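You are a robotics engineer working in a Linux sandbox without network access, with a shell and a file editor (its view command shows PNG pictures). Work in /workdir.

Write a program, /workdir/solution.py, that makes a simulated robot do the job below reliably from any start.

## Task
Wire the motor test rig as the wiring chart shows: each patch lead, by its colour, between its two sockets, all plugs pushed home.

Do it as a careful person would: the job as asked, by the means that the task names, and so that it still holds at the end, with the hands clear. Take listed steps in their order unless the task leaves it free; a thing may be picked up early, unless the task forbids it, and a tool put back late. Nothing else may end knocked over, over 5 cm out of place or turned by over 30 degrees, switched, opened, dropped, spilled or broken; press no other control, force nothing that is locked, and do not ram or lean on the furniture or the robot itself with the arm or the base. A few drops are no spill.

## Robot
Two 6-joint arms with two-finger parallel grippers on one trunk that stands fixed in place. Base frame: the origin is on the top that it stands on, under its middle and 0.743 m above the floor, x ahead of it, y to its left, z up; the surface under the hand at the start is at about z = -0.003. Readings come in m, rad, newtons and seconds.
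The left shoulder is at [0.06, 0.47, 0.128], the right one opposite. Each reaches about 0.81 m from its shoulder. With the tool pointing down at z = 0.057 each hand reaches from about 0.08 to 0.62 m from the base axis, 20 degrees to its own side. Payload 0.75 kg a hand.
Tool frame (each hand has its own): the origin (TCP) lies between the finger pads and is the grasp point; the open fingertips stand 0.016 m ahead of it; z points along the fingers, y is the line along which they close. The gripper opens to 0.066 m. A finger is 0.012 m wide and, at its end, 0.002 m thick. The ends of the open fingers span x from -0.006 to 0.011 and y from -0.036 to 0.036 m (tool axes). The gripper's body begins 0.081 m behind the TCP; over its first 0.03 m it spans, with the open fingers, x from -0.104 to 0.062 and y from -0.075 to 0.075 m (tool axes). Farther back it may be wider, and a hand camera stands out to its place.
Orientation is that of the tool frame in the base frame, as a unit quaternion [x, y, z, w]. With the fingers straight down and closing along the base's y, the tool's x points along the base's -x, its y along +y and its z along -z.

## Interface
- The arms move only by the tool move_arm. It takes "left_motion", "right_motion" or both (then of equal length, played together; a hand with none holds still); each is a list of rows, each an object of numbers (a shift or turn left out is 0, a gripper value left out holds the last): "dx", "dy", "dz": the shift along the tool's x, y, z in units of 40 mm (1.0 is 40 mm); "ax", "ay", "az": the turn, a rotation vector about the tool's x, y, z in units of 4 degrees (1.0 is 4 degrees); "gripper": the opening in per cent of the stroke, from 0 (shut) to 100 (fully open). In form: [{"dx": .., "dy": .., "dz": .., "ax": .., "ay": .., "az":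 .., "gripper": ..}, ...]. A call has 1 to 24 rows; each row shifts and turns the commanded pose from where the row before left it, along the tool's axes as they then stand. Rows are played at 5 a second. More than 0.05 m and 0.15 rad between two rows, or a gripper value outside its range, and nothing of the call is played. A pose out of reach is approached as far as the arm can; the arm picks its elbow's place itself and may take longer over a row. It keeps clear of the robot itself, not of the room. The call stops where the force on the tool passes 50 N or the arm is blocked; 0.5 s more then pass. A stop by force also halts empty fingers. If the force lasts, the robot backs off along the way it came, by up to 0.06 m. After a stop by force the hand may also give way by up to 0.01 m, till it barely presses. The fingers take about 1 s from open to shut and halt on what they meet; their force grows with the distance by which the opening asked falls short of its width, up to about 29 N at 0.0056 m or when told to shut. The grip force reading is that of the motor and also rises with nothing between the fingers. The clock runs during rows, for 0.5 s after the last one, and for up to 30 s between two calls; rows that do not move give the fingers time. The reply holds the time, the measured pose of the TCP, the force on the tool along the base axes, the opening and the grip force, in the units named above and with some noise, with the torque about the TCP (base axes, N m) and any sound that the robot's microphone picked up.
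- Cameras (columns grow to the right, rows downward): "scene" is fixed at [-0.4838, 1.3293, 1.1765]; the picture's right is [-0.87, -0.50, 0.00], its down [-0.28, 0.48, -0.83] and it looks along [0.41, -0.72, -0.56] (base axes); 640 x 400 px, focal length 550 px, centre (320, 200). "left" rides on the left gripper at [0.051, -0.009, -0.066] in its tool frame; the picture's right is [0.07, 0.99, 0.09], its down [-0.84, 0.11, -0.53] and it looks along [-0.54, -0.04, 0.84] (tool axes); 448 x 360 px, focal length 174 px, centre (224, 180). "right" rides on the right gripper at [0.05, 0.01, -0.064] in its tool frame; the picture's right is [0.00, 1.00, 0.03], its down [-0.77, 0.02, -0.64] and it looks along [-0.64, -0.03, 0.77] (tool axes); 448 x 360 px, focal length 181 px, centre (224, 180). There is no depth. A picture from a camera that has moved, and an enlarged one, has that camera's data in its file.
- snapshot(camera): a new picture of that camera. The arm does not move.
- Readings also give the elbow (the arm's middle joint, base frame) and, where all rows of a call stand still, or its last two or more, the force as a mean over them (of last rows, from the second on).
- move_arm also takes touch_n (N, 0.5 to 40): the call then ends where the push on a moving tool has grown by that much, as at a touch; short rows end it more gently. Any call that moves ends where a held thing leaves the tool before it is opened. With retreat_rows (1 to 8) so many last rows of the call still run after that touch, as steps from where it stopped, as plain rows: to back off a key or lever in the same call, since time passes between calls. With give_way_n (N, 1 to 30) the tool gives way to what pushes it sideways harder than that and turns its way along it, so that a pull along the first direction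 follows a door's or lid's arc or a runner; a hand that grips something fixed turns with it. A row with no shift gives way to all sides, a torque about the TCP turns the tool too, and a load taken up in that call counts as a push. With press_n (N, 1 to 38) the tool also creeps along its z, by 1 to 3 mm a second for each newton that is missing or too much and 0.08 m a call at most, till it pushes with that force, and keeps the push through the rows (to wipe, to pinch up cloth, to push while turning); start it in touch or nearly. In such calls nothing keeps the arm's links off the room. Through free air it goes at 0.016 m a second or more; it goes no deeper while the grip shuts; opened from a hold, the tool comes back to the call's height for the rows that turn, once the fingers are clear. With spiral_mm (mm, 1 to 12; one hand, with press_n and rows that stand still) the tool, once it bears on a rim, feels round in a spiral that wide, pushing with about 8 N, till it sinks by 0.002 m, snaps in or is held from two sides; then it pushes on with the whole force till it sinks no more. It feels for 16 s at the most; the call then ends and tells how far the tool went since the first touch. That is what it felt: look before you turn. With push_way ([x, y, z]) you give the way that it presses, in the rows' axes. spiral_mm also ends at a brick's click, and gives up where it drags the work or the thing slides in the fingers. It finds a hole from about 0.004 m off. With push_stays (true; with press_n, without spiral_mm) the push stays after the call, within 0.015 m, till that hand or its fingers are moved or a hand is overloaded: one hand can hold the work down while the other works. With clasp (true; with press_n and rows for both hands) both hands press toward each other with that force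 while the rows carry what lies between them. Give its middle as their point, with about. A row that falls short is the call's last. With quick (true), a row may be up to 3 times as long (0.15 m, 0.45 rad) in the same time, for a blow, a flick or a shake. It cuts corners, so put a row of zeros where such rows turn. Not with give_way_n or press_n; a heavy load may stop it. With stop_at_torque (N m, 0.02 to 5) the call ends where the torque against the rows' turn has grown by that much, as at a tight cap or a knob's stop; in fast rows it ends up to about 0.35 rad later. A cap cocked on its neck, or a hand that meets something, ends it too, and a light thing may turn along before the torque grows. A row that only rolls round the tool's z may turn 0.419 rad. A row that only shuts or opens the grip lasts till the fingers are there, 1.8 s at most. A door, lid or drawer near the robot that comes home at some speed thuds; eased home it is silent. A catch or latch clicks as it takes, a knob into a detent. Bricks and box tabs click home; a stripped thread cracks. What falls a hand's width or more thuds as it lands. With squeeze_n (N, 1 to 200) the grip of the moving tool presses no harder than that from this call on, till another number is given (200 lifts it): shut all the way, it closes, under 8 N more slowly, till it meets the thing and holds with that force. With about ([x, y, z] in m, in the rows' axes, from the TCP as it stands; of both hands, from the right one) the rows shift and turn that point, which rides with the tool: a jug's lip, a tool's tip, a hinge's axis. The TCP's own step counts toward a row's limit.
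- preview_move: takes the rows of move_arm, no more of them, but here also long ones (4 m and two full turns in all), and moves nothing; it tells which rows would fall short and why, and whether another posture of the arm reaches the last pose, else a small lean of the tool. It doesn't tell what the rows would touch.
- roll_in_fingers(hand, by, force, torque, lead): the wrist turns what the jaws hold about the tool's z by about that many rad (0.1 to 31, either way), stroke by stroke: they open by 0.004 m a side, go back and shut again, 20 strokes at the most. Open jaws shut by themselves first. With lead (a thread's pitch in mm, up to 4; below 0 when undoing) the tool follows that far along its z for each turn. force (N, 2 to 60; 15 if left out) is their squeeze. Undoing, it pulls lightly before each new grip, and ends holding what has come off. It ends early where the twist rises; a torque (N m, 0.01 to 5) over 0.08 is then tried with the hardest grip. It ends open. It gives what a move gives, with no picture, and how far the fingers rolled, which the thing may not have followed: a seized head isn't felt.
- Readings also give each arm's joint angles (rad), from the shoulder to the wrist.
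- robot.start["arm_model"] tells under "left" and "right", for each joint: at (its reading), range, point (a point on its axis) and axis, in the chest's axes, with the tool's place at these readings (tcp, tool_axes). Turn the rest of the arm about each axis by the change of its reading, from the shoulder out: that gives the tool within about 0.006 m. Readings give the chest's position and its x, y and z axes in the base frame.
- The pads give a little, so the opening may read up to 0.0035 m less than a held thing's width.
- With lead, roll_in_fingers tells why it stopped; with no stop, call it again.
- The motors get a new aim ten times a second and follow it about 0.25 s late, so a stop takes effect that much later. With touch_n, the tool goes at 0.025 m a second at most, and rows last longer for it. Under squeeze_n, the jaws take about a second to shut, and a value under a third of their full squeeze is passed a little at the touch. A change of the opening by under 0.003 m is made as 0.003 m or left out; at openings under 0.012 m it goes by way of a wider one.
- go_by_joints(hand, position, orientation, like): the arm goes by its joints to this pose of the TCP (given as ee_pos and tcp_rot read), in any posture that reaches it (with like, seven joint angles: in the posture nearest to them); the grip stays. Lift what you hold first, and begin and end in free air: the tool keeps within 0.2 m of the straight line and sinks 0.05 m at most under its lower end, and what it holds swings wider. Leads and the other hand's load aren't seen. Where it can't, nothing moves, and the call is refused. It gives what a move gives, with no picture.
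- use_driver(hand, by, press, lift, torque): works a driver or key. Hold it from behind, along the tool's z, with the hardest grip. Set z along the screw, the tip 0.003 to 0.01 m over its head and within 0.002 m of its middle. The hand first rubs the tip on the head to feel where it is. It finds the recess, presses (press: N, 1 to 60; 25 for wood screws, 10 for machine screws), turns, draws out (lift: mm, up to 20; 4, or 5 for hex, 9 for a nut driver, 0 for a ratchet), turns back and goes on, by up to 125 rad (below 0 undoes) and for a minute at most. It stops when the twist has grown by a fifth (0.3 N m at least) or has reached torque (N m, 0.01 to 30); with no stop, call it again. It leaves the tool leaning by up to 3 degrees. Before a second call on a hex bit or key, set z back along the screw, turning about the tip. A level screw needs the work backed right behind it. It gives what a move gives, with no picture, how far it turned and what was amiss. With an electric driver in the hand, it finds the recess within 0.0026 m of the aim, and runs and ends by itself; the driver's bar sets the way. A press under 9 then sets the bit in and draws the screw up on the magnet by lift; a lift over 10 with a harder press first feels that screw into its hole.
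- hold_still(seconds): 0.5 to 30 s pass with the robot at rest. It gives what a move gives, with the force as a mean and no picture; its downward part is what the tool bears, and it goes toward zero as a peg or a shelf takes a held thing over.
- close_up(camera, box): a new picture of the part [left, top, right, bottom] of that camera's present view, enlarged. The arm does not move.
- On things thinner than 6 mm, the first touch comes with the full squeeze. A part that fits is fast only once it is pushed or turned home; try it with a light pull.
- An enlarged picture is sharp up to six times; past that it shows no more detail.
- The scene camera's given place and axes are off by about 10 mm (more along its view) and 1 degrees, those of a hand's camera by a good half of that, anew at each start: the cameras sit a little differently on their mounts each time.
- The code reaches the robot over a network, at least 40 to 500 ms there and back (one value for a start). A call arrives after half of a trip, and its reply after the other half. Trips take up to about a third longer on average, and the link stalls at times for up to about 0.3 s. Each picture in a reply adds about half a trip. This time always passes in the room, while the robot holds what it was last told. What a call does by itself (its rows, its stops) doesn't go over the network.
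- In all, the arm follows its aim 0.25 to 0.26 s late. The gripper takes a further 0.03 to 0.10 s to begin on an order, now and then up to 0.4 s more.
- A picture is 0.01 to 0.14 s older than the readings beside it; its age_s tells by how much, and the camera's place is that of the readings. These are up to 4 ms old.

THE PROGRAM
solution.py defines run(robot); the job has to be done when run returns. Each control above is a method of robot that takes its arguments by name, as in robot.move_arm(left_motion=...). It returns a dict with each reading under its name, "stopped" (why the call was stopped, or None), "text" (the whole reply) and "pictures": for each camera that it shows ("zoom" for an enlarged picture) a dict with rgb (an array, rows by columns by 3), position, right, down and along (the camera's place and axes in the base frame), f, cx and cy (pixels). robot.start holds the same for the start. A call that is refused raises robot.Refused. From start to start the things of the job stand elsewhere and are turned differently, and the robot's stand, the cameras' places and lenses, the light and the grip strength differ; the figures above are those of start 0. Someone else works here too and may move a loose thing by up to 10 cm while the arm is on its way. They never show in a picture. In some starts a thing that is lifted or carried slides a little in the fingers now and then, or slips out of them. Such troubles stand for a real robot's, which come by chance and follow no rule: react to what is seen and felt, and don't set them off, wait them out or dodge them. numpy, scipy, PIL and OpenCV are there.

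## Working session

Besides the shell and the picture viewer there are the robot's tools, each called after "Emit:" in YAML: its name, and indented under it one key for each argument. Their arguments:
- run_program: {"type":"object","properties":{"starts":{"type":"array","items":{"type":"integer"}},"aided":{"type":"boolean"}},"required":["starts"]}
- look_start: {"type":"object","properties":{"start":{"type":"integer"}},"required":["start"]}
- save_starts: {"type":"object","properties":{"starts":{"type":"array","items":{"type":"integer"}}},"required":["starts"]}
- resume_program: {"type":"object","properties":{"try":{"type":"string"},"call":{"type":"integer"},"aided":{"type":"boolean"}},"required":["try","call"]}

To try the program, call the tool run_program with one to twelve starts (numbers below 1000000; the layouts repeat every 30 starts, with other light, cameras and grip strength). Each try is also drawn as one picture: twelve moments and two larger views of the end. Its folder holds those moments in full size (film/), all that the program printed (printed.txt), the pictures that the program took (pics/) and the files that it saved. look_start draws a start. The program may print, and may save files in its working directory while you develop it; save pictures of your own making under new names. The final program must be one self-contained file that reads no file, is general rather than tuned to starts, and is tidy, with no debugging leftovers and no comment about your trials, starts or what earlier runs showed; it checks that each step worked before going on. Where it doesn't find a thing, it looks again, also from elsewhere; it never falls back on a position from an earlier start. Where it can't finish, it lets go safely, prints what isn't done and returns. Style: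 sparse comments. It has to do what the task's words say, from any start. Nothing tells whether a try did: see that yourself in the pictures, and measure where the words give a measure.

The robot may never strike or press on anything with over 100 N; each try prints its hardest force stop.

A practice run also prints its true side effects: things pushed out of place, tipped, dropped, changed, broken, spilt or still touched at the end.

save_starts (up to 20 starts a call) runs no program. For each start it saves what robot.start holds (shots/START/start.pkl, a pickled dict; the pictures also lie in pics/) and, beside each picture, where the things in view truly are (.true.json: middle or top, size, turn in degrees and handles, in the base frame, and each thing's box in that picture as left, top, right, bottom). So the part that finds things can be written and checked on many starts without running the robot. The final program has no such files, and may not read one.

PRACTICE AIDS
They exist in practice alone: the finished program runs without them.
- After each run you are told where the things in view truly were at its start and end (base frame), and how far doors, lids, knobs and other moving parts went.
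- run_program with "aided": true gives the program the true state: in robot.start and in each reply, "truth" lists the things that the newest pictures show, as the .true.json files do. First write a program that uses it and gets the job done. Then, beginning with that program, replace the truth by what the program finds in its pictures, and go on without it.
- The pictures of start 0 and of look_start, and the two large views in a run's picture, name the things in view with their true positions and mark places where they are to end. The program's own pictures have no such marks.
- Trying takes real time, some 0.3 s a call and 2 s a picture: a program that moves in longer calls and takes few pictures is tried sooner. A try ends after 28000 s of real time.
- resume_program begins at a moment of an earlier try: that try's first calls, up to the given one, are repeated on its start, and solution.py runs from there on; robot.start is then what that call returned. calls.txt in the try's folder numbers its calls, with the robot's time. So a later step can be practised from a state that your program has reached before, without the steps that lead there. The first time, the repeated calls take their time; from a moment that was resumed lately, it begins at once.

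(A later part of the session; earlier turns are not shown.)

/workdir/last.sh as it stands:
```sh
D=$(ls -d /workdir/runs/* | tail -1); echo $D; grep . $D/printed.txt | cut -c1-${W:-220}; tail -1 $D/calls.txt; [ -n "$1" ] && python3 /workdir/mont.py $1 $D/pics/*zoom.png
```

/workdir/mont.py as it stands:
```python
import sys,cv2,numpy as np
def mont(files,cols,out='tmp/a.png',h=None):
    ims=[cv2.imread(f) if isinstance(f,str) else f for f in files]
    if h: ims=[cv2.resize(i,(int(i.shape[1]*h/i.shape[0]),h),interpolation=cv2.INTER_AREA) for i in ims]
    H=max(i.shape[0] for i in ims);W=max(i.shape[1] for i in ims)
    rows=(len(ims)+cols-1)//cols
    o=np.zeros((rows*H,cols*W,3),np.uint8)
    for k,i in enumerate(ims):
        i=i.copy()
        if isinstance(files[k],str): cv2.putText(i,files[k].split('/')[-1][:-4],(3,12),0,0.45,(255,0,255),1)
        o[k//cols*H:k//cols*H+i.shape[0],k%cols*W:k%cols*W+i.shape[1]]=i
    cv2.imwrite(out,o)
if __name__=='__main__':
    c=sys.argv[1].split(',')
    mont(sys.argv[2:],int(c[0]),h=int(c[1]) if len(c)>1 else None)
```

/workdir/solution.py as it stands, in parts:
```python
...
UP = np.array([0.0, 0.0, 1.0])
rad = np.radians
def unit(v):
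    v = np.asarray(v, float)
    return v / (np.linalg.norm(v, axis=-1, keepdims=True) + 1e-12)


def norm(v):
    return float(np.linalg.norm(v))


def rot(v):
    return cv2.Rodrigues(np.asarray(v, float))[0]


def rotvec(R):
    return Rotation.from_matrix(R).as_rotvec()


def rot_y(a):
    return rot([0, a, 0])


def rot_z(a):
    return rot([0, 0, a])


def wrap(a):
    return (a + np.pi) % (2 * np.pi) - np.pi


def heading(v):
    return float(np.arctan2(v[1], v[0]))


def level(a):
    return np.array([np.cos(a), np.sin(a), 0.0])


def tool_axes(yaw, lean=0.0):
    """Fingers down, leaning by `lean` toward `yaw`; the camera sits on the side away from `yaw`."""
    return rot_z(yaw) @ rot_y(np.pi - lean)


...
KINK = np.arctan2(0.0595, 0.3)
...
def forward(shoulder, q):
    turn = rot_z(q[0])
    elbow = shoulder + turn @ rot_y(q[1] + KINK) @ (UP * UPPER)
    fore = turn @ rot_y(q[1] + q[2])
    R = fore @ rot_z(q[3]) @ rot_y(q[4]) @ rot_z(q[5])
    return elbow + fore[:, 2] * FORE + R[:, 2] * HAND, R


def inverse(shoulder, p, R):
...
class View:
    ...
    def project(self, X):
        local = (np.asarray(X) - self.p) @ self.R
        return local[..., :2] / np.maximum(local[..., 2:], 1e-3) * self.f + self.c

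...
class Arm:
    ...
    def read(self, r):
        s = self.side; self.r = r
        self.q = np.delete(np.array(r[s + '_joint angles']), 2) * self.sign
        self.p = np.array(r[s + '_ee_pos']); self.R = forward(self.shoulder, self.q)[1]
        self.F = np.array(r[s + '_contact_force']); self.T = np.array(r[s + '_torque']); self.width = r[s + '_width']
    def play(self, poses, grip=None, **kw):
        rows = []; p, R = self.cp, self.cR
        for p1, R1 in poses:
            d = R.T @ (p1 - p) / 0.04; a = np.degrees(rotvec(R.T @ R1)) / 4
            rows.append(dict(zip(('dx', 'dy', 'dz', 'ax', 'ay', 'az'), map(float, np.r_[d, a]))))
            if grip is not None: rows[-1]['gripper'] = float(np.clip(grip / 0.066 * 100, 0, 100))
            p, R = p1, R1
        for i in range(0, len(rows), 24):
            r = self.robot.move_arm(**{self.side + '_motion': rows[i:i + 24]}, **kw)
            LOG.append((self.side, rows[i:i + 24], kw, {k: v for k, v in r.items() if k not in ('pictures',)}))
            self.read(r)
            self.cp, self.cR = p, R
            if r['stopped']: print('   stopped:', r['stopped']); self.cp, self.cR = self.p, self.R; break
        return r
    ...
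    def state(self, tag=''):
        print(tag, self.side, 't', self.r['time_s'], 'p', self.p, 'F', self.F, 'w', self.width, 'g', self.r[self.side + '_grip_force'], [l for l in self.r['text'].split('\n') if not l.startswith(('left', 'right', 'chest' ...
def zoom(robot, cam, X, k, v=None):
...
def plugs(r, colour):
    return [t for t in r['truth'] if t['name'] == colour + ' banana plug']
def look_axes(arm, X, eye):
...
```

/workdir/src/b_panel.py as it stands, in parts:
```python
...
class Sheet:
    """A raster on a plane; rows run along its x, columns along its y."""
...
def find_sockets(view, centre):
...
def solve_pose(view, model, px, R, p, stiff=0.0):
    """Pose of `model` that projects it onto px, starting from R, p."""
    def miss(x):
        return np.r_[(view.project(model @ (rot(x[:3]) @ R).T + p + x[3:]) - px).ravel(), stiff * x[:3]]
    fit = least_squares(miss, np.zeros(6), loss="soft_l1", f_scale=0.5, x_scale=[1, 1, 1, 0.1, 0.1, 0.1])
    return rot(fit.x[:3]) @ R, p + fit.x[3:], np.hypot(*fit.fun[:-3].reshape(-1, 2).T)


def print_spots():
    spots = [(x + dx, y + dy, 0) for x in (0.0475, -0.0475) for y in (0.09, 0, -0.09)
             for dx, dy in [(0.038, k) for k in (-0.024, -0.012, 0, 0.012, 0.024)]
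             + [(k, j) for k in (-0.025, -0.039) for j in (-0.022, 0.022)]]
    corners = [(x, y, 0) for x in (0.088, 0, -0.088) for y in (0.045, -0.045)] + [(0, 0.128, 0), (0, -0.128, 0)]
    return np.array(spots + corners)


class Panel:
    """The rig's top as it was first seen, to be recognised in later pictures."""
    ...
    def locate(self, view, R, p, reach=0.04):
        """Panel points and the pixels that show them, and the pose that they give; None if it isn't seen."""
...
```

```bash
cd /workdir && cat > src/c_arm.py <<'EOF'


STROKE = 0.066
# Joint friction: how far a joint's aim leads it while it moves up, and down.
LEAD_UP = np.array([4, 4, 7, 3, 2, 1]) * 1e-3
LEAD_DOWN = np.array([-3, -15, -5, -3, -2, -1]) * 1e-3
# Spread of what is calibrated: joint zeros, sag, the camera's turn and place, the base's turn and place.
SPREAD = np.r_[[0.04] * 6, [0.008] * 4, [0.01] * 3, [0.006] * 3, [0.008] * 3, [0.002] * 3]


class Trouble(Exception):
    pass


class Arm:
    """One arm, with poses corrected by its calibration."""

    def __init__(self, robot, side):
        self.robot, self.side = robot, side
        model = robot.start["arm_model"][side]
        self.shoulder = np.array(model["point"][1]) + robot.start["chest position"]
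        self.out = np.sign(self.shoulder[1])
        flip = np.sign(model["axis"][0][2])
        self.signs = np.array([flip, 1, 1, flip, 1, flip])
        self.errors = np.zeros(len(SPREAD))
        self.lens = View(robot.start["pictures"][side])
        axes = np.array(model["tool_axes"])
        self.mount = axes @ (self.lens.p - robot.start[side + "_ee_pos"]), axes @ self.lens.R
        self.read(robot.start)
        self.aim = self.raw

    def read(self, reply):
        self.reply = reply
        self.q = np.delete(reply[self.side + "_joint angles"], 2) * self.signs
        self.raw = np.array(reply[self.side + "_ee_pos"]), forward(self.shoulder, self.q)[1]
        self.width = reply[self.side + "_width"]
        self.squeeze = reply[self.side + "_grip_force"]
        self.force = np.array(reply[self.side + "_contact_force"])
        self.p, self.R = self.true(*self.raw, self.q)

    def correction(self, q, errors=None):
        e = self.errors if errors is None else errors
        p, R = forward(self.shoulder, q)
        fore = rot_z(q[0]) @ rot_y(q[1] + q[2])
        twist = np.array([-R[1, 2], R[0, 2], 0])
        elbow = 4 * np.sin(q[1] + q[2]) + 0.7 * R[:, 2] @ level(q[0])
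        load = [(elbow + 7 * np.sin(q[1] + KINK)) / 10, elbow / 5, twist @ fore[:, 2], twist @ fore @ rot_z(q[3])[:, 1]]
        p1, R1 = forward(self.shoulder, q + e[:6] + np.r_[0, e[6:10] * load, 0])
        base = rot(e[16:19])
        turn = base @ R1 @ R.T
        return turn, self.shoulder + base @ (p1 - self.shoulder) + e[19:22] - turn @ p

    def true(self, p, R, q):
        turn, shift = self.correction(q)
        return turn @ p + shift, turn @ R

    def joints(self, p, R):
        """Joint readings at which the tool truly has this pose, or None."""
        q = inverse(self.shoulder, p - 0.02 * unit(p - self.shoulder), R)
        for _ in range(3):
            if q is None:
                break
            turn, shift = self.correction(q)
            q = inverse(self.shoulder, turn.T @ (p - shift), turn.T @ R)
        return q

    def camera(self, q, p, R, errors=None):
        e = self.errors if errors is None else errors
        turn, shift = self.correction(q, e)
        return turn @ (p + R @ e[13:16]) + shift, turn @ R @ rot(e[10:13])

    def look(self, at=None, zoom=1.0):
        if at is None:
            view = View(self.robot.snapshot(camera=self.side)["pictures"][self.side])
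        else:
            self.lens.p, self.lens.R = self.camera(self.q, self.raw[0] + self.raw[1] @ self.mount[0], self.raw[1] @ self.mount[1])
            half = self.lens.size / zoom / 2
            mid = np.clip(self.lens.project(at), half, self.lens.size - half)
            box = [int(round(k)) for k in np.r_[mid - half, mid + half]]
            view = View(self.robot.close_up(camera=self.side, box=box)["pictures"]["zoom"])
        view.arm, view.raw = self, (self.q, view.p, view.R)
        view.hand = self.p, self.R, self.width
        view.p, view.R = self.camera(*view.raw)
        return view

    def play(self, path, opening=None, **options):
        """Runs through joint vectors, one a row; None holds still. Returns why it stopped, or None."""
        for first in range(0, len(path), 24):
            rows, start = [], self.aim
            for q in path[first:first + 24]:
                p0, R0 = self.aim
                p, R = self.aim = self.aim if q is None else forward(self.shoulder, q)
                step = np.r_[R0.T @ (p - p0) / 0.04, np.degrees(rotvec(R0.T @ R)) / 4]
                rows.append(dict(zip(("dx", "dy", "dz", "ax", "ay", "az"), np.round(step, 5).tolist())))
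                if opening is not None:
                    rows[-1]["gripper"] = float(np.clip(100 * opening / STROKE, 0, 100))
            try:
                self.read(self.robot.move_arm(**{self.side + "_motion": rows}, **options))
            except self.robot.Refused as refusal:
                self.aim = start
                raise Trouble(f"a move was refused: {refusal}")
            if self.reply["stopped"] or "press_n" in options:
                way = unit(self.aim[0] - start[0])
                if "row's line" in (self.reply["stopped"] or ""):
                    self.aim = start[0] + way * ((self.raw[0] - start[0]) @ way), self.raw[1]
                else:
                    self.aim = self.raw
                return self.reply["stopped"]
        return None

    def lead(self):
        aim, now = inverse(self.shoulder, *self.aim), inverse(self.shoulder, *self.raw)
        return np.zeros(6) if aim is None or now is None else wrap(aim - now)

    def follow(self, path, **options):
        """Plays a path with each joint's aim ahead by its friction."""
        lead, last, rows = np.clip(self.lead(), LEAD_DOWN, LEAD_UP), self.q, []
        for q in path:
            lead = np.clip(lead + 4 * (q - last), LEAD_DOWN, LEAD_UP)
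            rows.append(q + lead)
            last = q
        return self.play(rows, **options)

    def straight(self, p, R, step=0.03, start=None):
        """Joint path on which the tool moves in a line while the wrist turns the way that it can."""
        p0, q0 = (self.p, self.q) if start is None else start
        q1 = self.joints(p, R)
        if q1 is None:
            return None
        n = int(max(norm(p - p0) / step, norm(q1 - q0) / 0.16)) + 1
        while True:
            path = [q0]
            for t in np.arange(1, n + 1) / n:
                q = q0 + t * (q1 - q0)
                path.append(self.joints(p0 + t * (p - p0), self.true(*forward(self.shoulder, q), q)[1]))
                if path[-1] is None:
                    return None
            turns = [forward(self.shoulder, q)[1] for q in path]
            most = max(norm(rotvec(a.T @ b)) for a, b in zip(turns, turns[1:]))
            if most < 0.115:
                return path[1:]
            n = int(n * most / 0.112) + 1

    def line(self, p, R=None, step=0.03, **options):
        path = self.straight(p, self.R if R is None else R, step)
        if path is None:
            raise Trouble(f"the {self.side} arm doesn't reach there")
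        return self.follow(path, **options)

    def settle(self, p, R, point=(0, 0, 0.012), within=0.001, height=None, tries=8):
        """Works the friction out of the joints till `point` of the tool is where the pose puts it."""
        goal = self.joints(p, R)
        if goal is None:
            raise Trouble(f"the {self.side} arm doesn't reach there")
        for attempt in range(tries + 1):
            miss = p + R @ point - self.p - self.R @ point
            if norm(miss[:2]) < within and abs(miss[2]) < (height or within) and norm(rotvec(R.T @ self.R)) < 0.02:
                return True
            if attempt == tries:
                return False
            now = inverse(self.shoulder, *self.raw)
            need, lead = wrap(goal - (self.q if now is None else now)), self.lead()
            if attempt == 0:
                lead = np.clip(lead, LEAD_DOWN - 0.006, LEAD_UP + 0.006)
                self.aim = forward(self.shoulder, goal - need + lead)
            pushing = np.where(need > 0, np.maximum(lead, LEAD_UP - 0.001), np.minimum(lead, LEAD_DOWN + 0.001))
            self.play([goal + lead + (pushing - lead) * np.clip(np.abs(need) / 0.002, 0, 1)])

    def grip(self, opening, **options):
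        self.play([None], opening=opening, **options)

    def facing(self, eye, target, roll=0.0, off=rad(14)):
        """Tool pose with the camera at `eye` and `target` just clear of the fingertips in its picture."""
        R = tool_axes(heading(eye - self.shoulder) + roll)
        way = unit(target - eye)
        swing = np.cross(R[:, 2], way)
        R = rot(unit(swing) * np.arctan2(norm(swing), R[:, 2] @ way)) @ R @ rot_y(off)
        return eye - R @ self.mount[0], R


def calibrate(arms, sightings, rig):
    """Fits both arms' errors and the rig's place, turn and size to sightings of the panel."""
    n = len(SPREAD)

    def miss(x, sighting):
        view, mid, seen, axes, weight = sighting
        k = 5 + n * arms.index(view.arm)
        p, R = view.arm.camera(*view.raw, x[k:k + n] * SPREAD)
        turn = rot_z(x[3])
        return np.r_[(p + x[4] * (R @ seen - turn @ mid) - x[:3]) / 0.0003, rotvec(R @ axes @ turn.T) * weight]

    def all_misses(x):
        return np.concatenate([miss(x, s) for s in sightings] + [x[5:], [(x[4] - 1) / 0.08]])

    x = np.r_[rig.p, rig.yaw, rig.scale, np.concatenate([arm.errors / SPREAD for arm in arms])]
    fit = least_squares(all_misses, x, x_scale="jac", max_nfev=6)
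    fit = least_squares(all_misses, fit.x, x_scale="jac", loss="soft_l1", f_scale=2.0, max_nfev=4)
    rig.p, rig.yaw, rig.scale = fit.x[:3], fit.x[3], fit.x[4]
    for arm, errors in zip(arms, fit.x[5:].reshape(2, n)):
        arm.errors = errors * SPREAD
        arm.read(arm.reply)
    return 0.0003 * np.median(np.linalg.norm(fit.fun[:6 * len(sightings)].reshape(-1, 6)[:, :3], axis=1))


class Rig:
    def __init__(self):
        self.p, self.yaw, self.scale, self.panel = None, 0.0, 1.0, None

    @property
    def R(self):
        return rot_z(self.yaw)

    @property
    def table(self):
        return self.p[2] - 0.045 * self.scale

    def world(self, X):
        return self.p + self.scale * np.asarray(X) @ self.R.T

    def local(self, X):
        return (np.asarray(X) - self.p) @ self.R / self.scale

    def sight(self, view, reach=0.02):
        """The panel in a picture: a point of it, and that point and the panel's axes in the camera's frame."""
        found = self.panel.locate(view, self.R, view.p + (self.p - view.p) / self.scale, reach)
        if found is None:
            return None
        model, _, R, p = found
        mid = model.mean(0)
        extent = np.linalg.svd(model - mid)[1][1]
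        return view, mid, view.R.T @ (p + R @ mid - view.p), view.R.T @ R, 1 / np.hypot(0.001, 0.0003 / (extent + 1e-6))
EOF
cat > exp/common.py <<'EOF'
import pickle, time, traceback
np.set_printoptions(precision=4, suppress=True, linewidth=160)
def state(a, tag=''):
    print(tag, a.side, 't', a.reply['time_s'], 'p', a.p, 'F', a.force, 'w', a.width, 'g', a.squeeze, [l for l in a.reply['text'].split('\n') if not l.startswith(('left', 'right', 'chest', 'time'))])
def park(a):
    a.line(np.array([0.3, 0.27 * a.out, 0.25]), tool_axes(-a.out * rad(40), rad(0)))
def setup(robot):
    arms = [Arm(robot, 'left'), Arm(robot, 'right')]
    for a in arms: park(a)
    rig = Rig(); a = arms[1]
    X = np.array([0.32, -0.06, 0.04])
    a.line(*a.facing(np.array([0.25, -0.14, 0.33]), X, -0.9))
    v = a.look(); px = find_sockets(v, X)
    R, p, e = solve_pose(v, SOCKETS, px, np.eye(3), X)
    a.line(*a.facing(p + [-0.06, -0.06, 0.28], p, -0.9))
    v = a.look(); px = find_sockets(v, p)
    R, p, e = solve_pose(v, SOCKETS, px, np.eye(3), p)
    vs = [v] + [a.look(p + R @ [x, y, 0], 3.5) for x in (-0.045, 0.045) for y in (-0.068, 0.068)]
    rig.panel = Panel(vs, R, p); rig.p, rig.yaw = p, heading(R[:, 0])
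    cv2.imwrite('panel.png', rig.panel.rgb[..., ::-1])
    S = []
    for a in arms[::-1]:
        for dx, dy, dz, roll in ((-0.02, 0.06, 0.24, 0.8), (-0.14, 0.05, 0.19, 2.0), (-0.15, 0.16, 0.2, 0.9), (-0.07, 0.2, 0.15, 0.0), (0.02, 0.17, 0.22, -0.7), (-0.03, 0.14, 0.24, -2.0), (-0.12, 0.08, 0.17, -1.0), (-0.06, 0.09, 0.14, 0.2)):
            eye = np.r_[rig.p[:2], 0.04] + [dx, dy * a.out, dz]
            for k in range(20):
                pose = a.facing(eye, np.r_[rig.p[:2], 0.04], roll * a.out); q = a.joints(*pose)
                if q is None or q[2] < 0.55: eye = eye + 0.015 * level(heading(a.shoulder - eye))
                elif q[1] < -0.15: eye = eye - 0.015 * level(heading(a.shoulder - eye))
                else: break
            a.line(*pose); a.play([None])
            s = rig.sight(a.look(), 0.06)
            if s: S.append(s)
        park(a)
    print(len(S), calibrate(arms, S, rig), rig.p, rig.yaw, rig.scale, rig.table)
    print('CAL=', repr(dict(e=[a.errors.round(5).tolist() for a in arms], p=rig.p.round(5).tolist(), yaw=float(rig.yaw), s=float(rig.scale))))
    return arms, rig
def plugs(robot, cam, colour):
    return [(t['centre'], t['yaw'], t['tilt']) for t in robot.last['truth'] if t['name'] == colour + ' banana plug']
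class Spy:
    def __init__(self, robot): self.r = robot; self.start = robot.start; self.Refused = robot.Refused; self.n = 0
    def __getattr__(self, name):
        def f(**kw):
            self.n += 1; self.last = getattr(self.r, name)(**kw); return self.last
        return f
def run(robot):
    try: main(Spy(robot))
    except Exception: print(traceback.format_exc())
    finally: print('\n'*2500)
EOF
cat > exp/e6.py <<'EOF'
def main(robot):
    (A, B), rig = setup(robot); print('call', robot.n)
    c = np.array([0.173, 0.047, 0.0]); h = rad(-110); d = level(h)
    R = tool_axes(h + np.pi, rad(-10))
    g = c - d * 0.008; g[2] = rig.table + 0.0185
    g = g - R[:, 2] * [0.011, 0.011, 0]
    A.line(g + UP * 0.1, R, opening=0.028); A.line(g + UP * 0.02, R)
    n = robot.n; print(A.settle(g + UP * 0.02, R), robot.n - n)
    A.look(c, 2.5)
    A.line(g, R, step=0.005); state(A, 'down'); print(g)
    n = robot.n; print(A.settle(g, R), robot.n - n); print('call', robot.n)
    A.grip(0, squeeze_n=4); state(A, 'shut'); A.look(c, 2.5)
    A.line(g + UP * 0.1, R, step=0.01); state(A, 'lift'); A.look(A.p + R @ [0.015, 0, 0.011], 2.5)
    Y = rad(-50); G = np.array([0.25, 0.0, 0.16]); R = tool_axes(Y, rad(25)); g0 = np.array([0, 0, 0.011])
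    A.line(G - R @ g0, R); A.settle(G - R @ g0, R)
    way = lambda b: R @ [np.sin(rad(b)), 0, np.cos(rad(b))]
    bar = G + 0.034 * way(108)
    RB = tool_axes(Y + rad(100), rad(55))
    pB = bar - RB[:, 2] * 0.006
    print(np.degrees(B.joints(pB, RB)))
    B.line(pB - RB[:, 2] * 0.05, RB, opening=0); B.settle(pB - RB[:, 2] * 0.05, RB); B.look(G + 0.02 * way(60), 2.5)
    B.line(pB, RB, step=0.01); B.settle(pB, RB); B.look(G + 0.02 * way(60), 2); print('call', robot.n)
    for b in (90, 70, 55, 42):
        A.line(bar - 0.034 * way(b) - R @ g0, R, step=0.004); state(A, b)
        B.look(A.p + 0.02 * way(50), 2); print(plugs(robot, 'right', 'yellow'))
    A.look(A.p + 0.02 * way(25), 2.5)
    B.line(pB - RB[:, 2] * 0.05 + 0.01 * way(110), RB); B.look(A.p + 0.02 * way(25), 2.5); print(plugs(robot, 'right', 'yellow'))
    A.grip(0, squeeze_n=200); state(A, 'firm');  B.look(A.p + 0.02 * way(25), 2.5); print(plugs(robot, 'right', 'yellow'))
EOF
cat src/*.py exp/common.py exp/e6.py > solution.py
```

```text
(no output)
```

Emit:
run_program:
  starts: [11]
  aided: true

```text
start 11: the program ran to its end; ended at 7 s after 4 calls; force stops 0; side effects: none; picture: runs/010_start11/film.png
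truly, at the start (base frame, m): red patch lead middle [0.469, -0.402, -0.001]; red banana plug middle [0.416, -0.371, 0.001], turned 25.0 degrees; red banana plug middle [0.373, -0.335, 0.002], turned 54.0 degrees; yellow patch lead middle [0.189, 0.143, -0.003]; yellow banana plug middle [0.136, 0.06, 0.0], turned -22.0 degrees; yellow banana plug middle [0.173, 0.047, 0.0], turned -20.0 degrees; green patch lead middle [0.533, -0.371, -0.003]; green banana plug middle [0.467, -0.315, 0.0], turned 30.0 degrees; green banana plug middle [0.472, -0.286, 0.0], turned 43.0 degrees; white patch lead middle [0.438, 0.248, -0.003]; white banana plug middle [0.452, 0.188, 0.0], turned 25.0 degrees; white banana plug middle [0.405, 0.155, 0.0], turned -5.0 degrees; blue patch lead middle [0.289, 0.183, -0.003]; blue banana plug middle [0.308, 0.101, 0.0], turned 50.0 degrees; blue banana plug middle [0.357, 0.099, 0.0], turned 30.0 degrees; black patch lead middle [0.18, -0.291, -0.003]
truly, at the end (base frame, m): red patch lead middle [0.469, -0.402, -0.001]; red banana plug middle [0.416, -0.371, 0.001], turned 25.0 degrees; red banana plug middle [0.373, -0.335, 0.002], turned 54.0 degrees; yellow patch lead middle [0.189, 0.143, -0.003]; yellow banana plug middle [0.136, 0.06, 0.0], turned -22.0 degrees; yellow banana plug middle [0.173, 0.047, 0.0], turned -20.0 degrees; green patch lead middle [0.533, -0.371, -0.003]; white patch lead middle [0.438, 0.248, -0.003]; white banana plug middle [0.452, 0.188, 0.0], turned 25.0 degrees; white banana plug middle [0.405, 0.155, 0.0], turned -5.0 degrees; blue patch lead middle [0.289, 0.183, -0.003]; blue banana plug middle [0.308, 0.101, 0.0], turned 50.0 degrees; blue banana plug middle [0.357, 0.099, 0.0], turned 30.0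 degrees; black patch lead middle [0.18, -0.291, -0.003]; black banana plug middle [0.104, -0.226, 0.0], turned 25.0 degrees; black banana plug middle [0.202, -0.177, 0.0], turned -1.0 degrees
```

```bash
cd /workdir && sh last.sh; D=$(ls -d runs/* | tail -1); python3 mont.py 4,280 $(ls $D/pics/*zoom.png | tail -n +5)
```

```text
/workdir/runs/010_start11
Traceback (most recent call last):
  File "solution.py", line 529, in run
    try: main(Spy(robot))
         ~~~~^^^^^^^^^^^^
  File "solution.py", line 533, in main
    (A, B), rig = setup(robot); print('call', robot.n)
                  ~~~~~^^^^^^^
  File "solution.py", line 497, in setup
    R, p, e = solve_pose(v, SOCKETS, px, np.eye(3), X)
              ~~~~~~~~~~^^^^^^^^^^^^^^^^^^^^^^^^^^^^^^
  File "solution.py", line 188, in solve_pose
    fit = least_squares(miss, np.zeros(6), loss="soft_l1", f_scale=0.5, x_scale=[1, 1, 1, 0.1, 0.1, 0.1])
  File "solution.py", line 187, in miss
    return np.r_[(view.project(model @ (rot(x[:3]) @ R).T + p + x[3:]) - px).ravel(), stiff * x[:3]]
                  ~~~~~~~~~~~~~~~~~~~~~~~~~~~~~~~~~~~~~~~~~~~~~~~~~~~~~^~~~
TypeError: unsupported operand type(s) for -: 'float' and 'NoneType'
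4 6.6 s snapshotls: cannot access 'runs/010_start11/pics/*zoom.png': No such file or directory
Traceback (most recent call last):
  File "/workdir/mont.py", line 15, in <module>
    mont(sys.argv[2:],int(c[0]),h=int(c[1]) if len(c)>1 else None)
    ~~~~^^^^^^^^^^^^^^^^^^^^^^^^^^^^^^^^^^^^^^^^^^^^^^^^^^^^^^^^^^
  File "/workdir/mont.py", line 5, in mont
    H=max(i.shape[0] for i in ims);W=max(i.shape[1] for i in ims)
ValueError: max() iterable argument is empty
```

View /workdir/tmp/a.png

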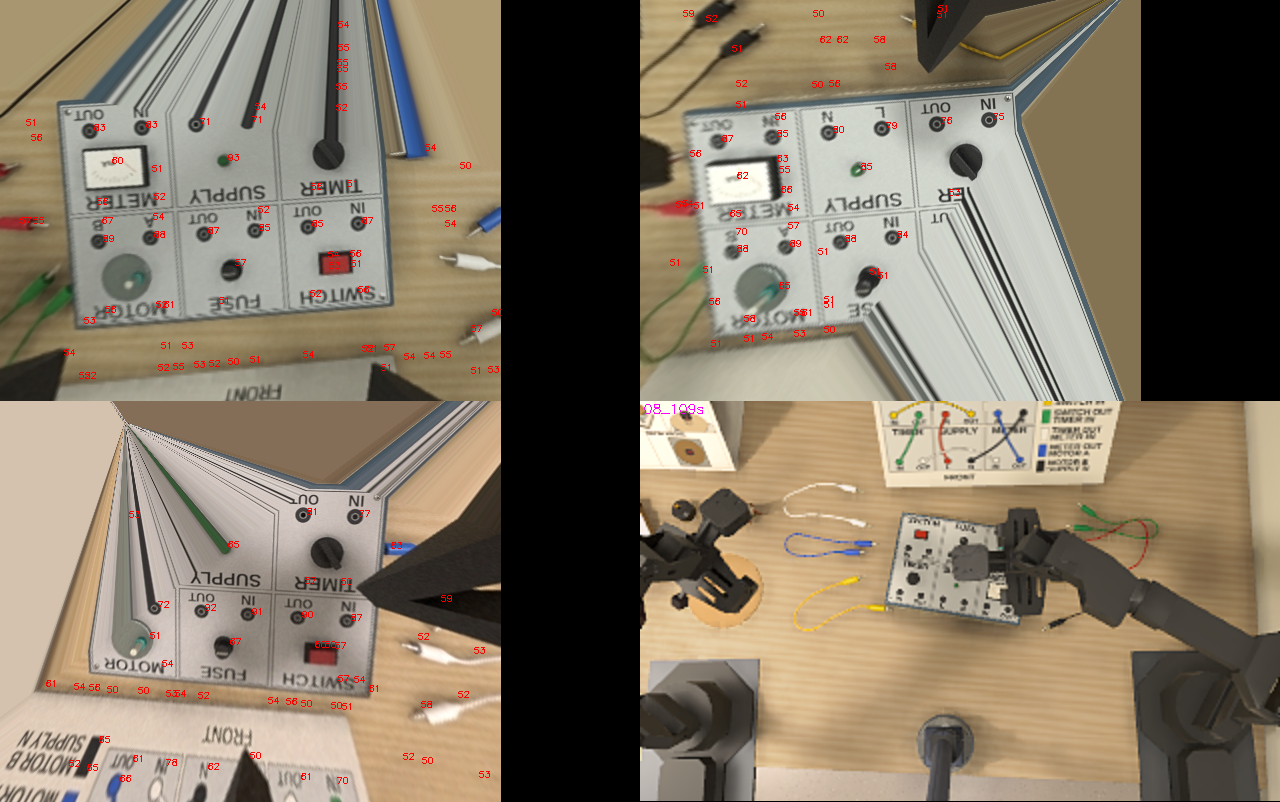

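```bash
cd /workdir && sed -i "s/^    ims=\[cv2.imread/    import os\n    if os.path.exists(out): os.remove(out)\n    ims=[cv2.imread/" mont.py && python3 mont.py 1 $(ls runs/010_start11/pics/*right.png | tail -1)
```

```text
(no output)
```

View /workdir/tmp/a.png

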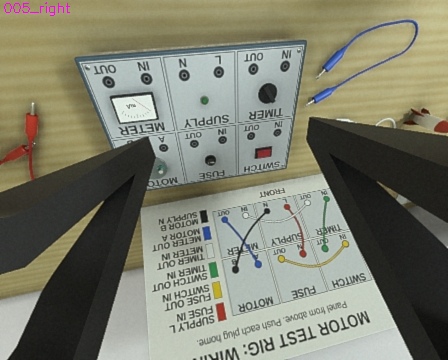

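```bash
cd /workdir && python3 - <<'EOF'
s=open('exp/common.py').read()
a=s.index("    X = np.array([0.32, -0.06"); b=s.index("    vs = [v]")
s=s[:a]+'''    for x in (0.41, 0.35, 0.47, 0.29):
        X = np.array([x, -0.06, 0.04])
        a.line(*a.facing(np.array([0.28, -0.12, 0.33]), X, -0.9)); a.play([None])
        v = a.look(); px = find_sockets(v, X)
        if px is not None: break
    R, p, e = solve_pose(v, SOCKETS, px, np.eye(3), X)
    v = a.look(p, 1.8); px = find_sockets(v, p)
    R, p, e = solve_pose(v, SOCKETS, px, np.eye(3), p)
'''+s[b:]
open('exp/common.py','w').write(s)
EOF
cat src/*.py exp/common.py exp/e6.py > solution.py
```

```text
(no output)
```

Emit:
run_program:
  starts: [11]
  aided: true

```text
start 11: the program ran to its end; ended at 145 s after 118 calls; force stops 0; side effects: rig yellow lead b is still touched; picture: runs/011_start11/film.png
truly, at the start (base frame, m): red patch lead middle [0.469, -0.402, -0.001]; red banana plug middle [0.416, -0.371, 0.001], turned 25.0 degrees; red banana plug middle [0.373, -0.335, 0.002], turned 54.0 degrees; yellow patch lead middle [0.189, 0.143, -0.003]; yellow banana plug middle [0.136, 0.06, 0.0], turned -22.0 degrees; yellow banana plug middle [0.173, 0.047, 0.0], turned -20.0 degrees; green patch lead middle [0.533, -0.371, -0.003]; green banana plug middle [0.467, -0.315, 0.0], turned 30.0 degrees; green banana plug middle [0.472, -0.286, 0.0], turned 43.0 degrees; white patch lead middle [0.438, 0.248, -0.003]; white banana plug middle [0.452, 0.188, 0.0], turned 25.0 degrees; white banana plug middle [0.405, 0.155, 0.0], turned -5.0 degrees; blue patch lead middle [0.289, 0.183, -0.003]; blue banana plug middle [0.308, 0.101, 0.0], turned 50.0 degrees; blue banana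 plug middle [0.357, 0.099, 0.0], turned 30.0 degrees; black patch lead middle [0.18, -0.291, -0.003]
truly, at the end (base frame, m): red patch lead middle [0.469, -0.402, -0.001]; red banana plug middle [0.416, -0.371, 0.001], turned 25.0 degrees; red banana plug middle [0.373, -0.335, 0.002], turned 54.0 degrees; yellow patch lead middle [0.287, -0.022, 0.087]; yellow banana plug middle [0.203, 0.046, 0.004], turned 66.0 degrees; yellow banana plug middle [0.25, 0.01, 0.156], turned 167.0 degrees; green patch lead middle [0.533, -0.371, -0.003]; green banana plug middle [0.467, -0.315, 0.0], turned 30.0 degrees; green banana plug middle [0.472, -0.286, 0.0], turned 43.0 degrees; white patch lead middle [0.438, 0.248, -0.003]; white banana plug middle [0.452, 0.188, 0.0], turned 25.0 degrees; white banana plug middle [0.405, 0.155, 0.0], turned -5.0 degrees; blue patch lead middle [0.289, 0.183, -0.003]; blue banana plug middle [0.308, 0.101, 0.0], turned 50.0 degrees; blue banana plug middle [0.357, 0.099, 0.0], turned 30.0 degrees; black patch lead middle [0.18, -0.291, -0.003]
```

```bash
cd /workdir && sh last.sh; D=$(ls -d runs/* | tail -1); python3 mont.py 4,280 $(ls $D/pics/*zoom.png | tail -n +6)
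```

```text
/workdir/runs/011_start11
16 0.00011139195150476477 [ 0.3817 -0.1009  0.0385] 0.05559335560028552 0.9854173807034722 -0.005876414819282798
CAL= {'e': [[0.00598, 0.00636, 0.00715, -0.03654, -0.01723, -0.01381, -0.00042, 0.00048, -0.00241, -0.00202, -0.00639, -0.0042, -0.00437, -0.0015, -0.00047, -0.00666, -0.0001, -0.00892, 0.00024, 1e-05, 0.00058, 0.00042],
call 63
True 4
down left t 97.4 p [0.1766 0.0601 0.0099] F [ 0.1  0.1 10.8] w 0.0281 g 0.0 []
[0.1764 0.0563 0.0126]
True 8
call 79
shut left t 106.9 p [0.1779 0.0569 0.0129] F [ 2.2 -9.3 -0.7] w 0.0113 g 10.5 []
lift left t 110.0 p [0.1767 0.0601 0.1051] F [-1.2  0.9 -5.4] w 0.0113 g 11.0 []
[ 80.9158   9.198  108.507  -66.5459  26.2109  80.8139]
call 105
90 left t 137.6 p [0.259  0.0084 0.1738] F [ 3.7  0.5 -1.9] w 0.0113 g 10.5 []
[([0.203, 0.046, 0.004], 65.0, 73), ([0.257, 0.013, 0.156], 168.0, 55)]
70 left t 138.8 p [0.259  0.0084 0.1738] F [ 4.   0.  -1.8] w 0.0113 g 10.7 []
[([0.203, 0.046, 0.004], 65.0, 73), ([0.257, 0.013, 0.156], 168.0, 55)]
55 left t 139.9 p [0.259  0.0084 0.1738] F [ 4.3  0.3 -1.8] w 0.0113 g 10.7 []
[([0.203, 0.046, 0.004], 65.0, 73), ([0.257, 0.013, 0.156], 168.0, 55)]
42 left t 141.1 p [0.259  0.0084 0.1738] F [ 3.4 -0.4 -2.4] w 0.0113 g 11.1 []
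[([0.203, 0.046, 0.004], 65.0, 73), ([0.257, 0.013, 0.156], 168.0, 55)]
[([0.203, 0.046, 0.004], 66.0, 73), ([0.251, 0.01, 0.156], 167.0, 55)]
firm left t 144.5 p [0.2519 0.005  0.1737] F [ 0.9 -1.3 -2.1] w 0.0108 g 33.5 []
[([0.203, 0.046, 0.004], 66.0, 73), ([0.25, 0.01, 0.156], 167.0, 55)]
118 144.7 s close_up
```

View /workdir/tmp/a.png

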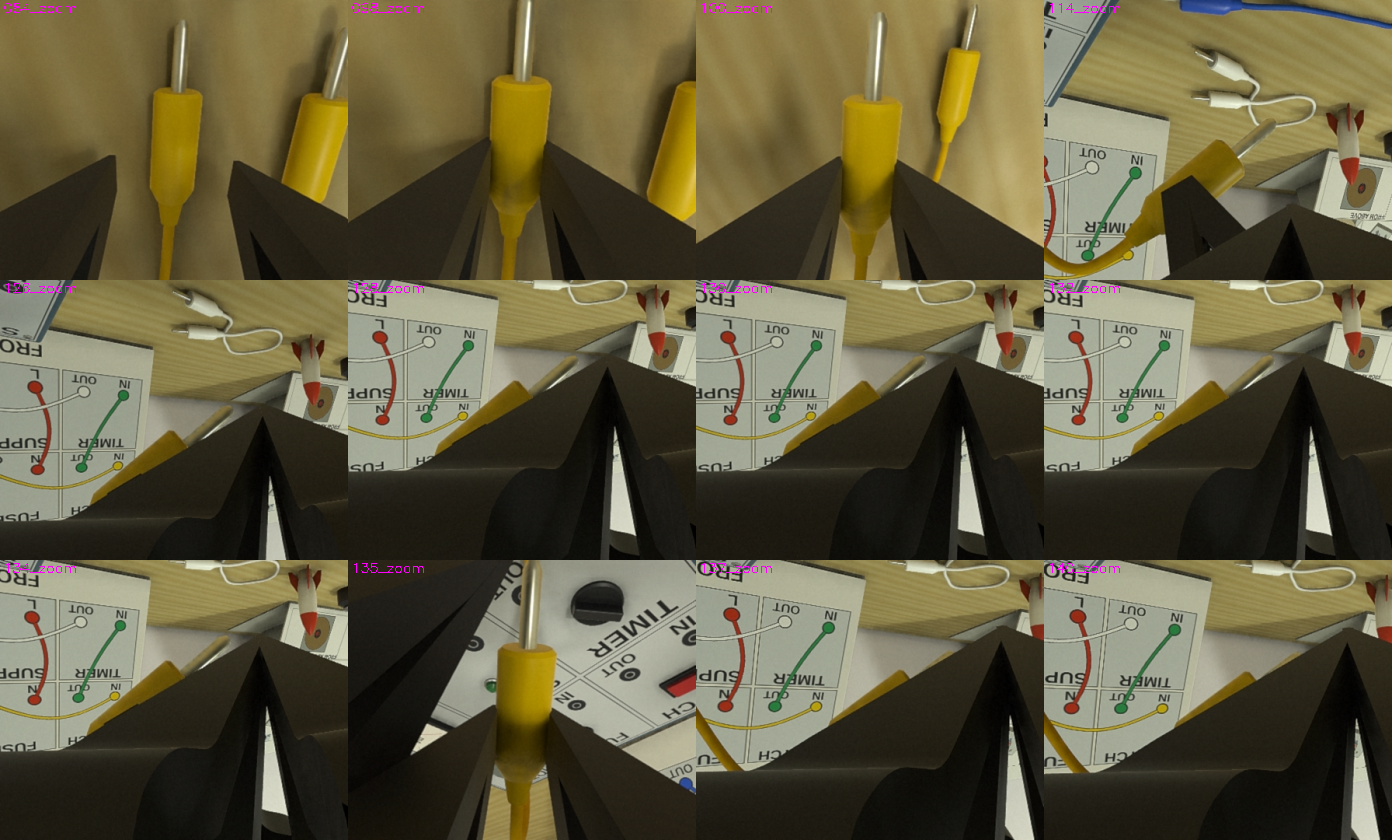

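```bash
cd /workdir && cat > mkres.py <<'EOF'
import sys,pickle,base64,zlib,numpy as np,re
run=sys.argv[1]; s=int(re.search(r'start(\d+)',run).group(1))
d=pickle.load(open(f'shots/{s}/start.pkl','rb'))
for p in d['pictures'].values(): p['rgb']=np.zeros_like(p['rgb'])
cal=[l for l in open(run+'/printed.txt') if l.startswith('CAL=')][0]
print(cal)
print('import base64,zlib\nSTART=pickle.loads(zlib.decompress(base64.b64decode(%r)))'%base64.b64encode(zlib.compress(pickle.dumps(d))))
import cv2
print('PANEL=cv2.imdecode(np.frombuffer(base64.b64decode(%r),np.uint8),1)[...,::-1].copy()'%base64.b64encode(cv2.imencode('.jpg',cv2.imread(run+'/panel.png'),[1,80])[1].tobytes()))
print('''
def restore(robot):
    robot.start=START; arms=[Arm(robot,'left'),Arm(robot,'right')]; r=robot.hold_still(seconds=0.5)
    for a,e in zip(arms,CAL['e']): a.errors=np.array(e); a.read(r); a.aim=a.raw
    rig=Rig(); rig.p=np.array(CAL['p']); rig.yaw=CAL['yaw']; rig.scale=CAL['s']
    rig.panel=Panel.__new__(Panel); rig.panel.sheet=Sheet(np.zeros(3), np.eye(3), (0.115, 0.155), 0.0005); rig.panel.rgb=PANEL; rig.panel.spots=print_spots()
    return arms,rig
''')
EOF
cat > exp/e7.py <<'EOF'
def main(robot):
    (A, B), rig = restore(robot)
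    A.grip(0, squeeze_n=1.5); state(A, 'shut'); A.play([None]*3); state(A)
    A.line(A.p + UP * 0.1, step=0.01); state(A, 'lift')
    G = np.array([0.25, 0.0, 0.16]); g0 = np.array([0, 0, 0.011])
    zA = tool_axes(heading(G - A.shoulder), rad(47))[:, 2]; zB = tool_axes(heading(G - B.shoulder), rad(47))[:, 2]
    x = unit(np.cross(zA, zB)); x *= -np.sign(x[0])
    R = np.c_[x, np.cross(zA, x), zA]
    way = lambda b: R @ [np.sin(rad(b)), 0, np.cos(rad(b))]
    xB = -way(125); xB = unit(xB - zB * (xB @ zB)); RB = np.c_[xB, np.cross(zB, xB), zB]
    bar = G + 0.033 * way(112)
    pB = bar - zB * 0.008
    print(np.degrees(A.joints(G, R)), np.degrees(B.joints(pB, RB)))
    A.line(G - R @ g0, R); A.settle(G - R @ g0, R)
    B.line(pB - zB * 0.04, RB, opening=0); B.look(G + 0.02 * way(60), 2.5)
    B.line(pB, RB, step=0.01); print(B.settle(pB, RB)); B.look(G + 0.02 * way(60), 2); print('call', robot.n)
    for b in (90, 70, 55, 42):
        A.line(bar - 0.033 * way(b) - R @ g0, R, step=0.004); state(A, b); print(bar - 0.033 * way(b) - R @ g0)
        B.look(A.p + 0.02 * way(50), 2); print(plugs(robot, 'right', 'yellow'))
    print(A.reply['text'][-400:])
    A.look(A.p + 0.02 * way(25), 2.5)
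    B.line(pB - zB * 0.02 + 0.01 * way(110), RB); B.look(A.p + 0.02 * way(25), 2.5); print(plugs(robot, 'right', 'yellow'))
    A.grip(0, squeeze_n=200); state(A, 'firm');  B.look(A.p + 0.02 * way(25), 2.5); print(plugs(robot, 'right', 'yellow')); A.look(A.p + 0.02 * way(25), 2.5)
    print(repr(A.p), repr(A.R))
EOF
(cat src/*.py exp/common.py exp/e7.py; python3 mkres.py runs/011_start11) > solution.py
```

```text
(no output)
```

Emit:
resume_program:
  try: "runs/011_start11"
  call: 79
  aided: true

```text
start 11: the program ran to its end; ended at 141 s after 31 calls; force stops 0; side effects: rig yellow lead b is still touched; picture: runs/012_start11/film.png
truly, at the start (base frame, m): red patch lead middle [0.469, -0.402, -0.001]; red banana plug middle [0.416, -0.371, 0.001], turned 25.0 degrees; red banana plug middle [0.373, -0.335, 0.002], turned 54.0 degrees; yellow patch lead middle [0.189, 0.143, -0.003]; yellow banana plug middle [0.136, 0.06, 0.0], turned -22.0 degrees; yellow banana plug middle [0.173, 0.047, 0.0], turned -20.0 degrees; green patch lead middle [0.533, -0.371, -0.003]; green banana plug middle [0.467, -0.315, 0.0], turned 30.0 degrees; green banana plug middle [0.472, -0.286, 0.0], turned 43.0 degrees; white patch lead middle [0.438, 0.248, -0.003]; white banana plug middle [0.452, 0.188, 0.0], turned 25.0 degrees; white banana plug middle [0.405, 0.155, 0.0], turned -5.0 degrees; blue patch lead middle [0.289, 0.183, -0.003]; blue banana plug middle [0.308, 0.101, 0.0], turned 50.0 degrees; blue banana plug middle [0.357, 0.099, 0.0], turned 30.0 degrees; black patch lead middle [0.18, -0.291, -0.003]
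truly, at the end (base frame, m): red patch lead middle [0.469, -0.402, -0.001]; red banana plug middle [0.416, -0.371, 0.001], turned 25.0 degrees; red banana plug middle [0.373, -0.335, 0.002], turned 54.0 degrees; yellow patch lead middle [0.278, 0.072, 0.119]; yellow banana plug middle [0.195, 0.06, 0.009], turned 110.0 degrees; yellow banana plug middle [0.232, 0.025, 0.175], turned 176.0 degrees; green patch lead middle [0.533, -0.371, -0.003]; green banana plug middle [0.467, -0.315, 0.0], turned 30.0 degrees; green banana plug middle [0.472, -0.286, 0.0], turned 43.0 degrees; white patch lead middle [0.438, 0.248, -0.003]; white banana plug middle [0.452, 0.188, 0.0], turned 25.0 degrees; white banana plug middle [0.405, 0.155, 0.0], turned -5.0 degrees; blue patch lead middle [0.289, 0.183, -0.003]; blue banana plug middle [0.308, 0.101, 0.0], turned 50.0 degrees; blue banana plug middle [0.357, 0.099, 0.0], turned 30.0 degrees; black patch lead middle [0.18, -0.291, -0.003]
```

```bash
cd /workdir && sh last.sh 4,280
```

```text
/workdir/runs/012_start11
shut left t 107.9 p [0.1773 0.057  0.0128] F [ 1.5 -7.9  0. ] w 0.0113 g 19.6 []
 left t 109.2 p [0.1773 0.057  0.0128] F [ 2.4 -8.  -0.4] w 0.0119 g 3.5 []
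lift left t 112.1 p [0.1806 0.0612 0.1163] F [ 1.1 -1.  -6.4] w 0.0119 g 3.7 []
[-68.1584   5.4438 108.5589   0.6528  19.4884 -57.4043] [ 73.5025   3.8628 110.4215 -11.4965  18.2895 -73.3215]
True
call 17
90 left t 131.9 p [0.246  0.02   0.1794] F [  2.1 -10.6  -2.1] w 0.0119 g 3.4 []
[0.2458 0.0158 0.1768]
[([0.194, 0.054, 0.004], 92.0, 73), ([0.242, 0.01, 0.164], 157.0, 52)]
70 left t 133.3 p [0.244  0.0293 0.1876] F [ 5.4 -9.  -0.4] w 0.0119 g 3.4 []
[0.2409 0.0235 0.1838]
[([0.196, 0.057, 0.007], 103.0, 66), ([0.242, 0.018, 0.171], 167.0, 44)]
55 left t 134.9 p [0.2416 0.0351 0.1922] F [ 5.  -9.7  0.4] w 0.0119 g 3.2 []
[0.2351 0.0287 0.1875]
[([0.196, 0.059, 0.008], 107.0, 63), ([0.241, 0.023, 0.175], 172.0, 41)]
42 left t 136.8 p [0.2376 0.0392 0.1924] F [ 5.9 -6.   0.2] w 0.0119 g 2.9 []
[0.229  0.0325 0.1895]
[([0.195, 0.06, 0.008], 110.0, 62), ([0.238, 0.027, 0.176], 175.0, 39)]
 0.066, -0.401]
right_contact_force: [0.0, -0.8, 2.7]
right_torque: [0.14, -0.04, 0.06]
right_width: 0.0
right_grip_force: 25.7
right_joint angles: [1.283, 0.066, 0.0, 1.93, -0.194, 0.314, -1.295]
right_elbow: [0.083, -0.3938, 0.423]
left joints allow a turn about the tool's z of: [4.014, -1.92]
chest position: [-0.0, -0.0001, 0.1279]
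chest axes: [[1.0, 0.0, 0.0], [0.0, 1.0, 0.0], [0.0, 0.0, 1.0]]
[([0.195, 0.06, 0.009], 110.0, 61), ([0.234, 0.025, 0.176], 175.0, 39)]
firm left t 140.0 p [0.2318 0.0375 0.1918] F [ 2.9 -8.1  0.2] w 0.0108 g 33.0 []
[([0.195, 0.06, 0.009], 110.0, 61), ([0.232, 0.025, 0.175], 176.0, 39)]
array([0.2318, 0.0375, 0.1918]) array([[-0.9263,  0.2491,  0.2828],
       [-0.0082,  0.7369, -0.6759],
       [-0.3768, -0.6284, -0.6805]])
110 140.5 s close_up
```

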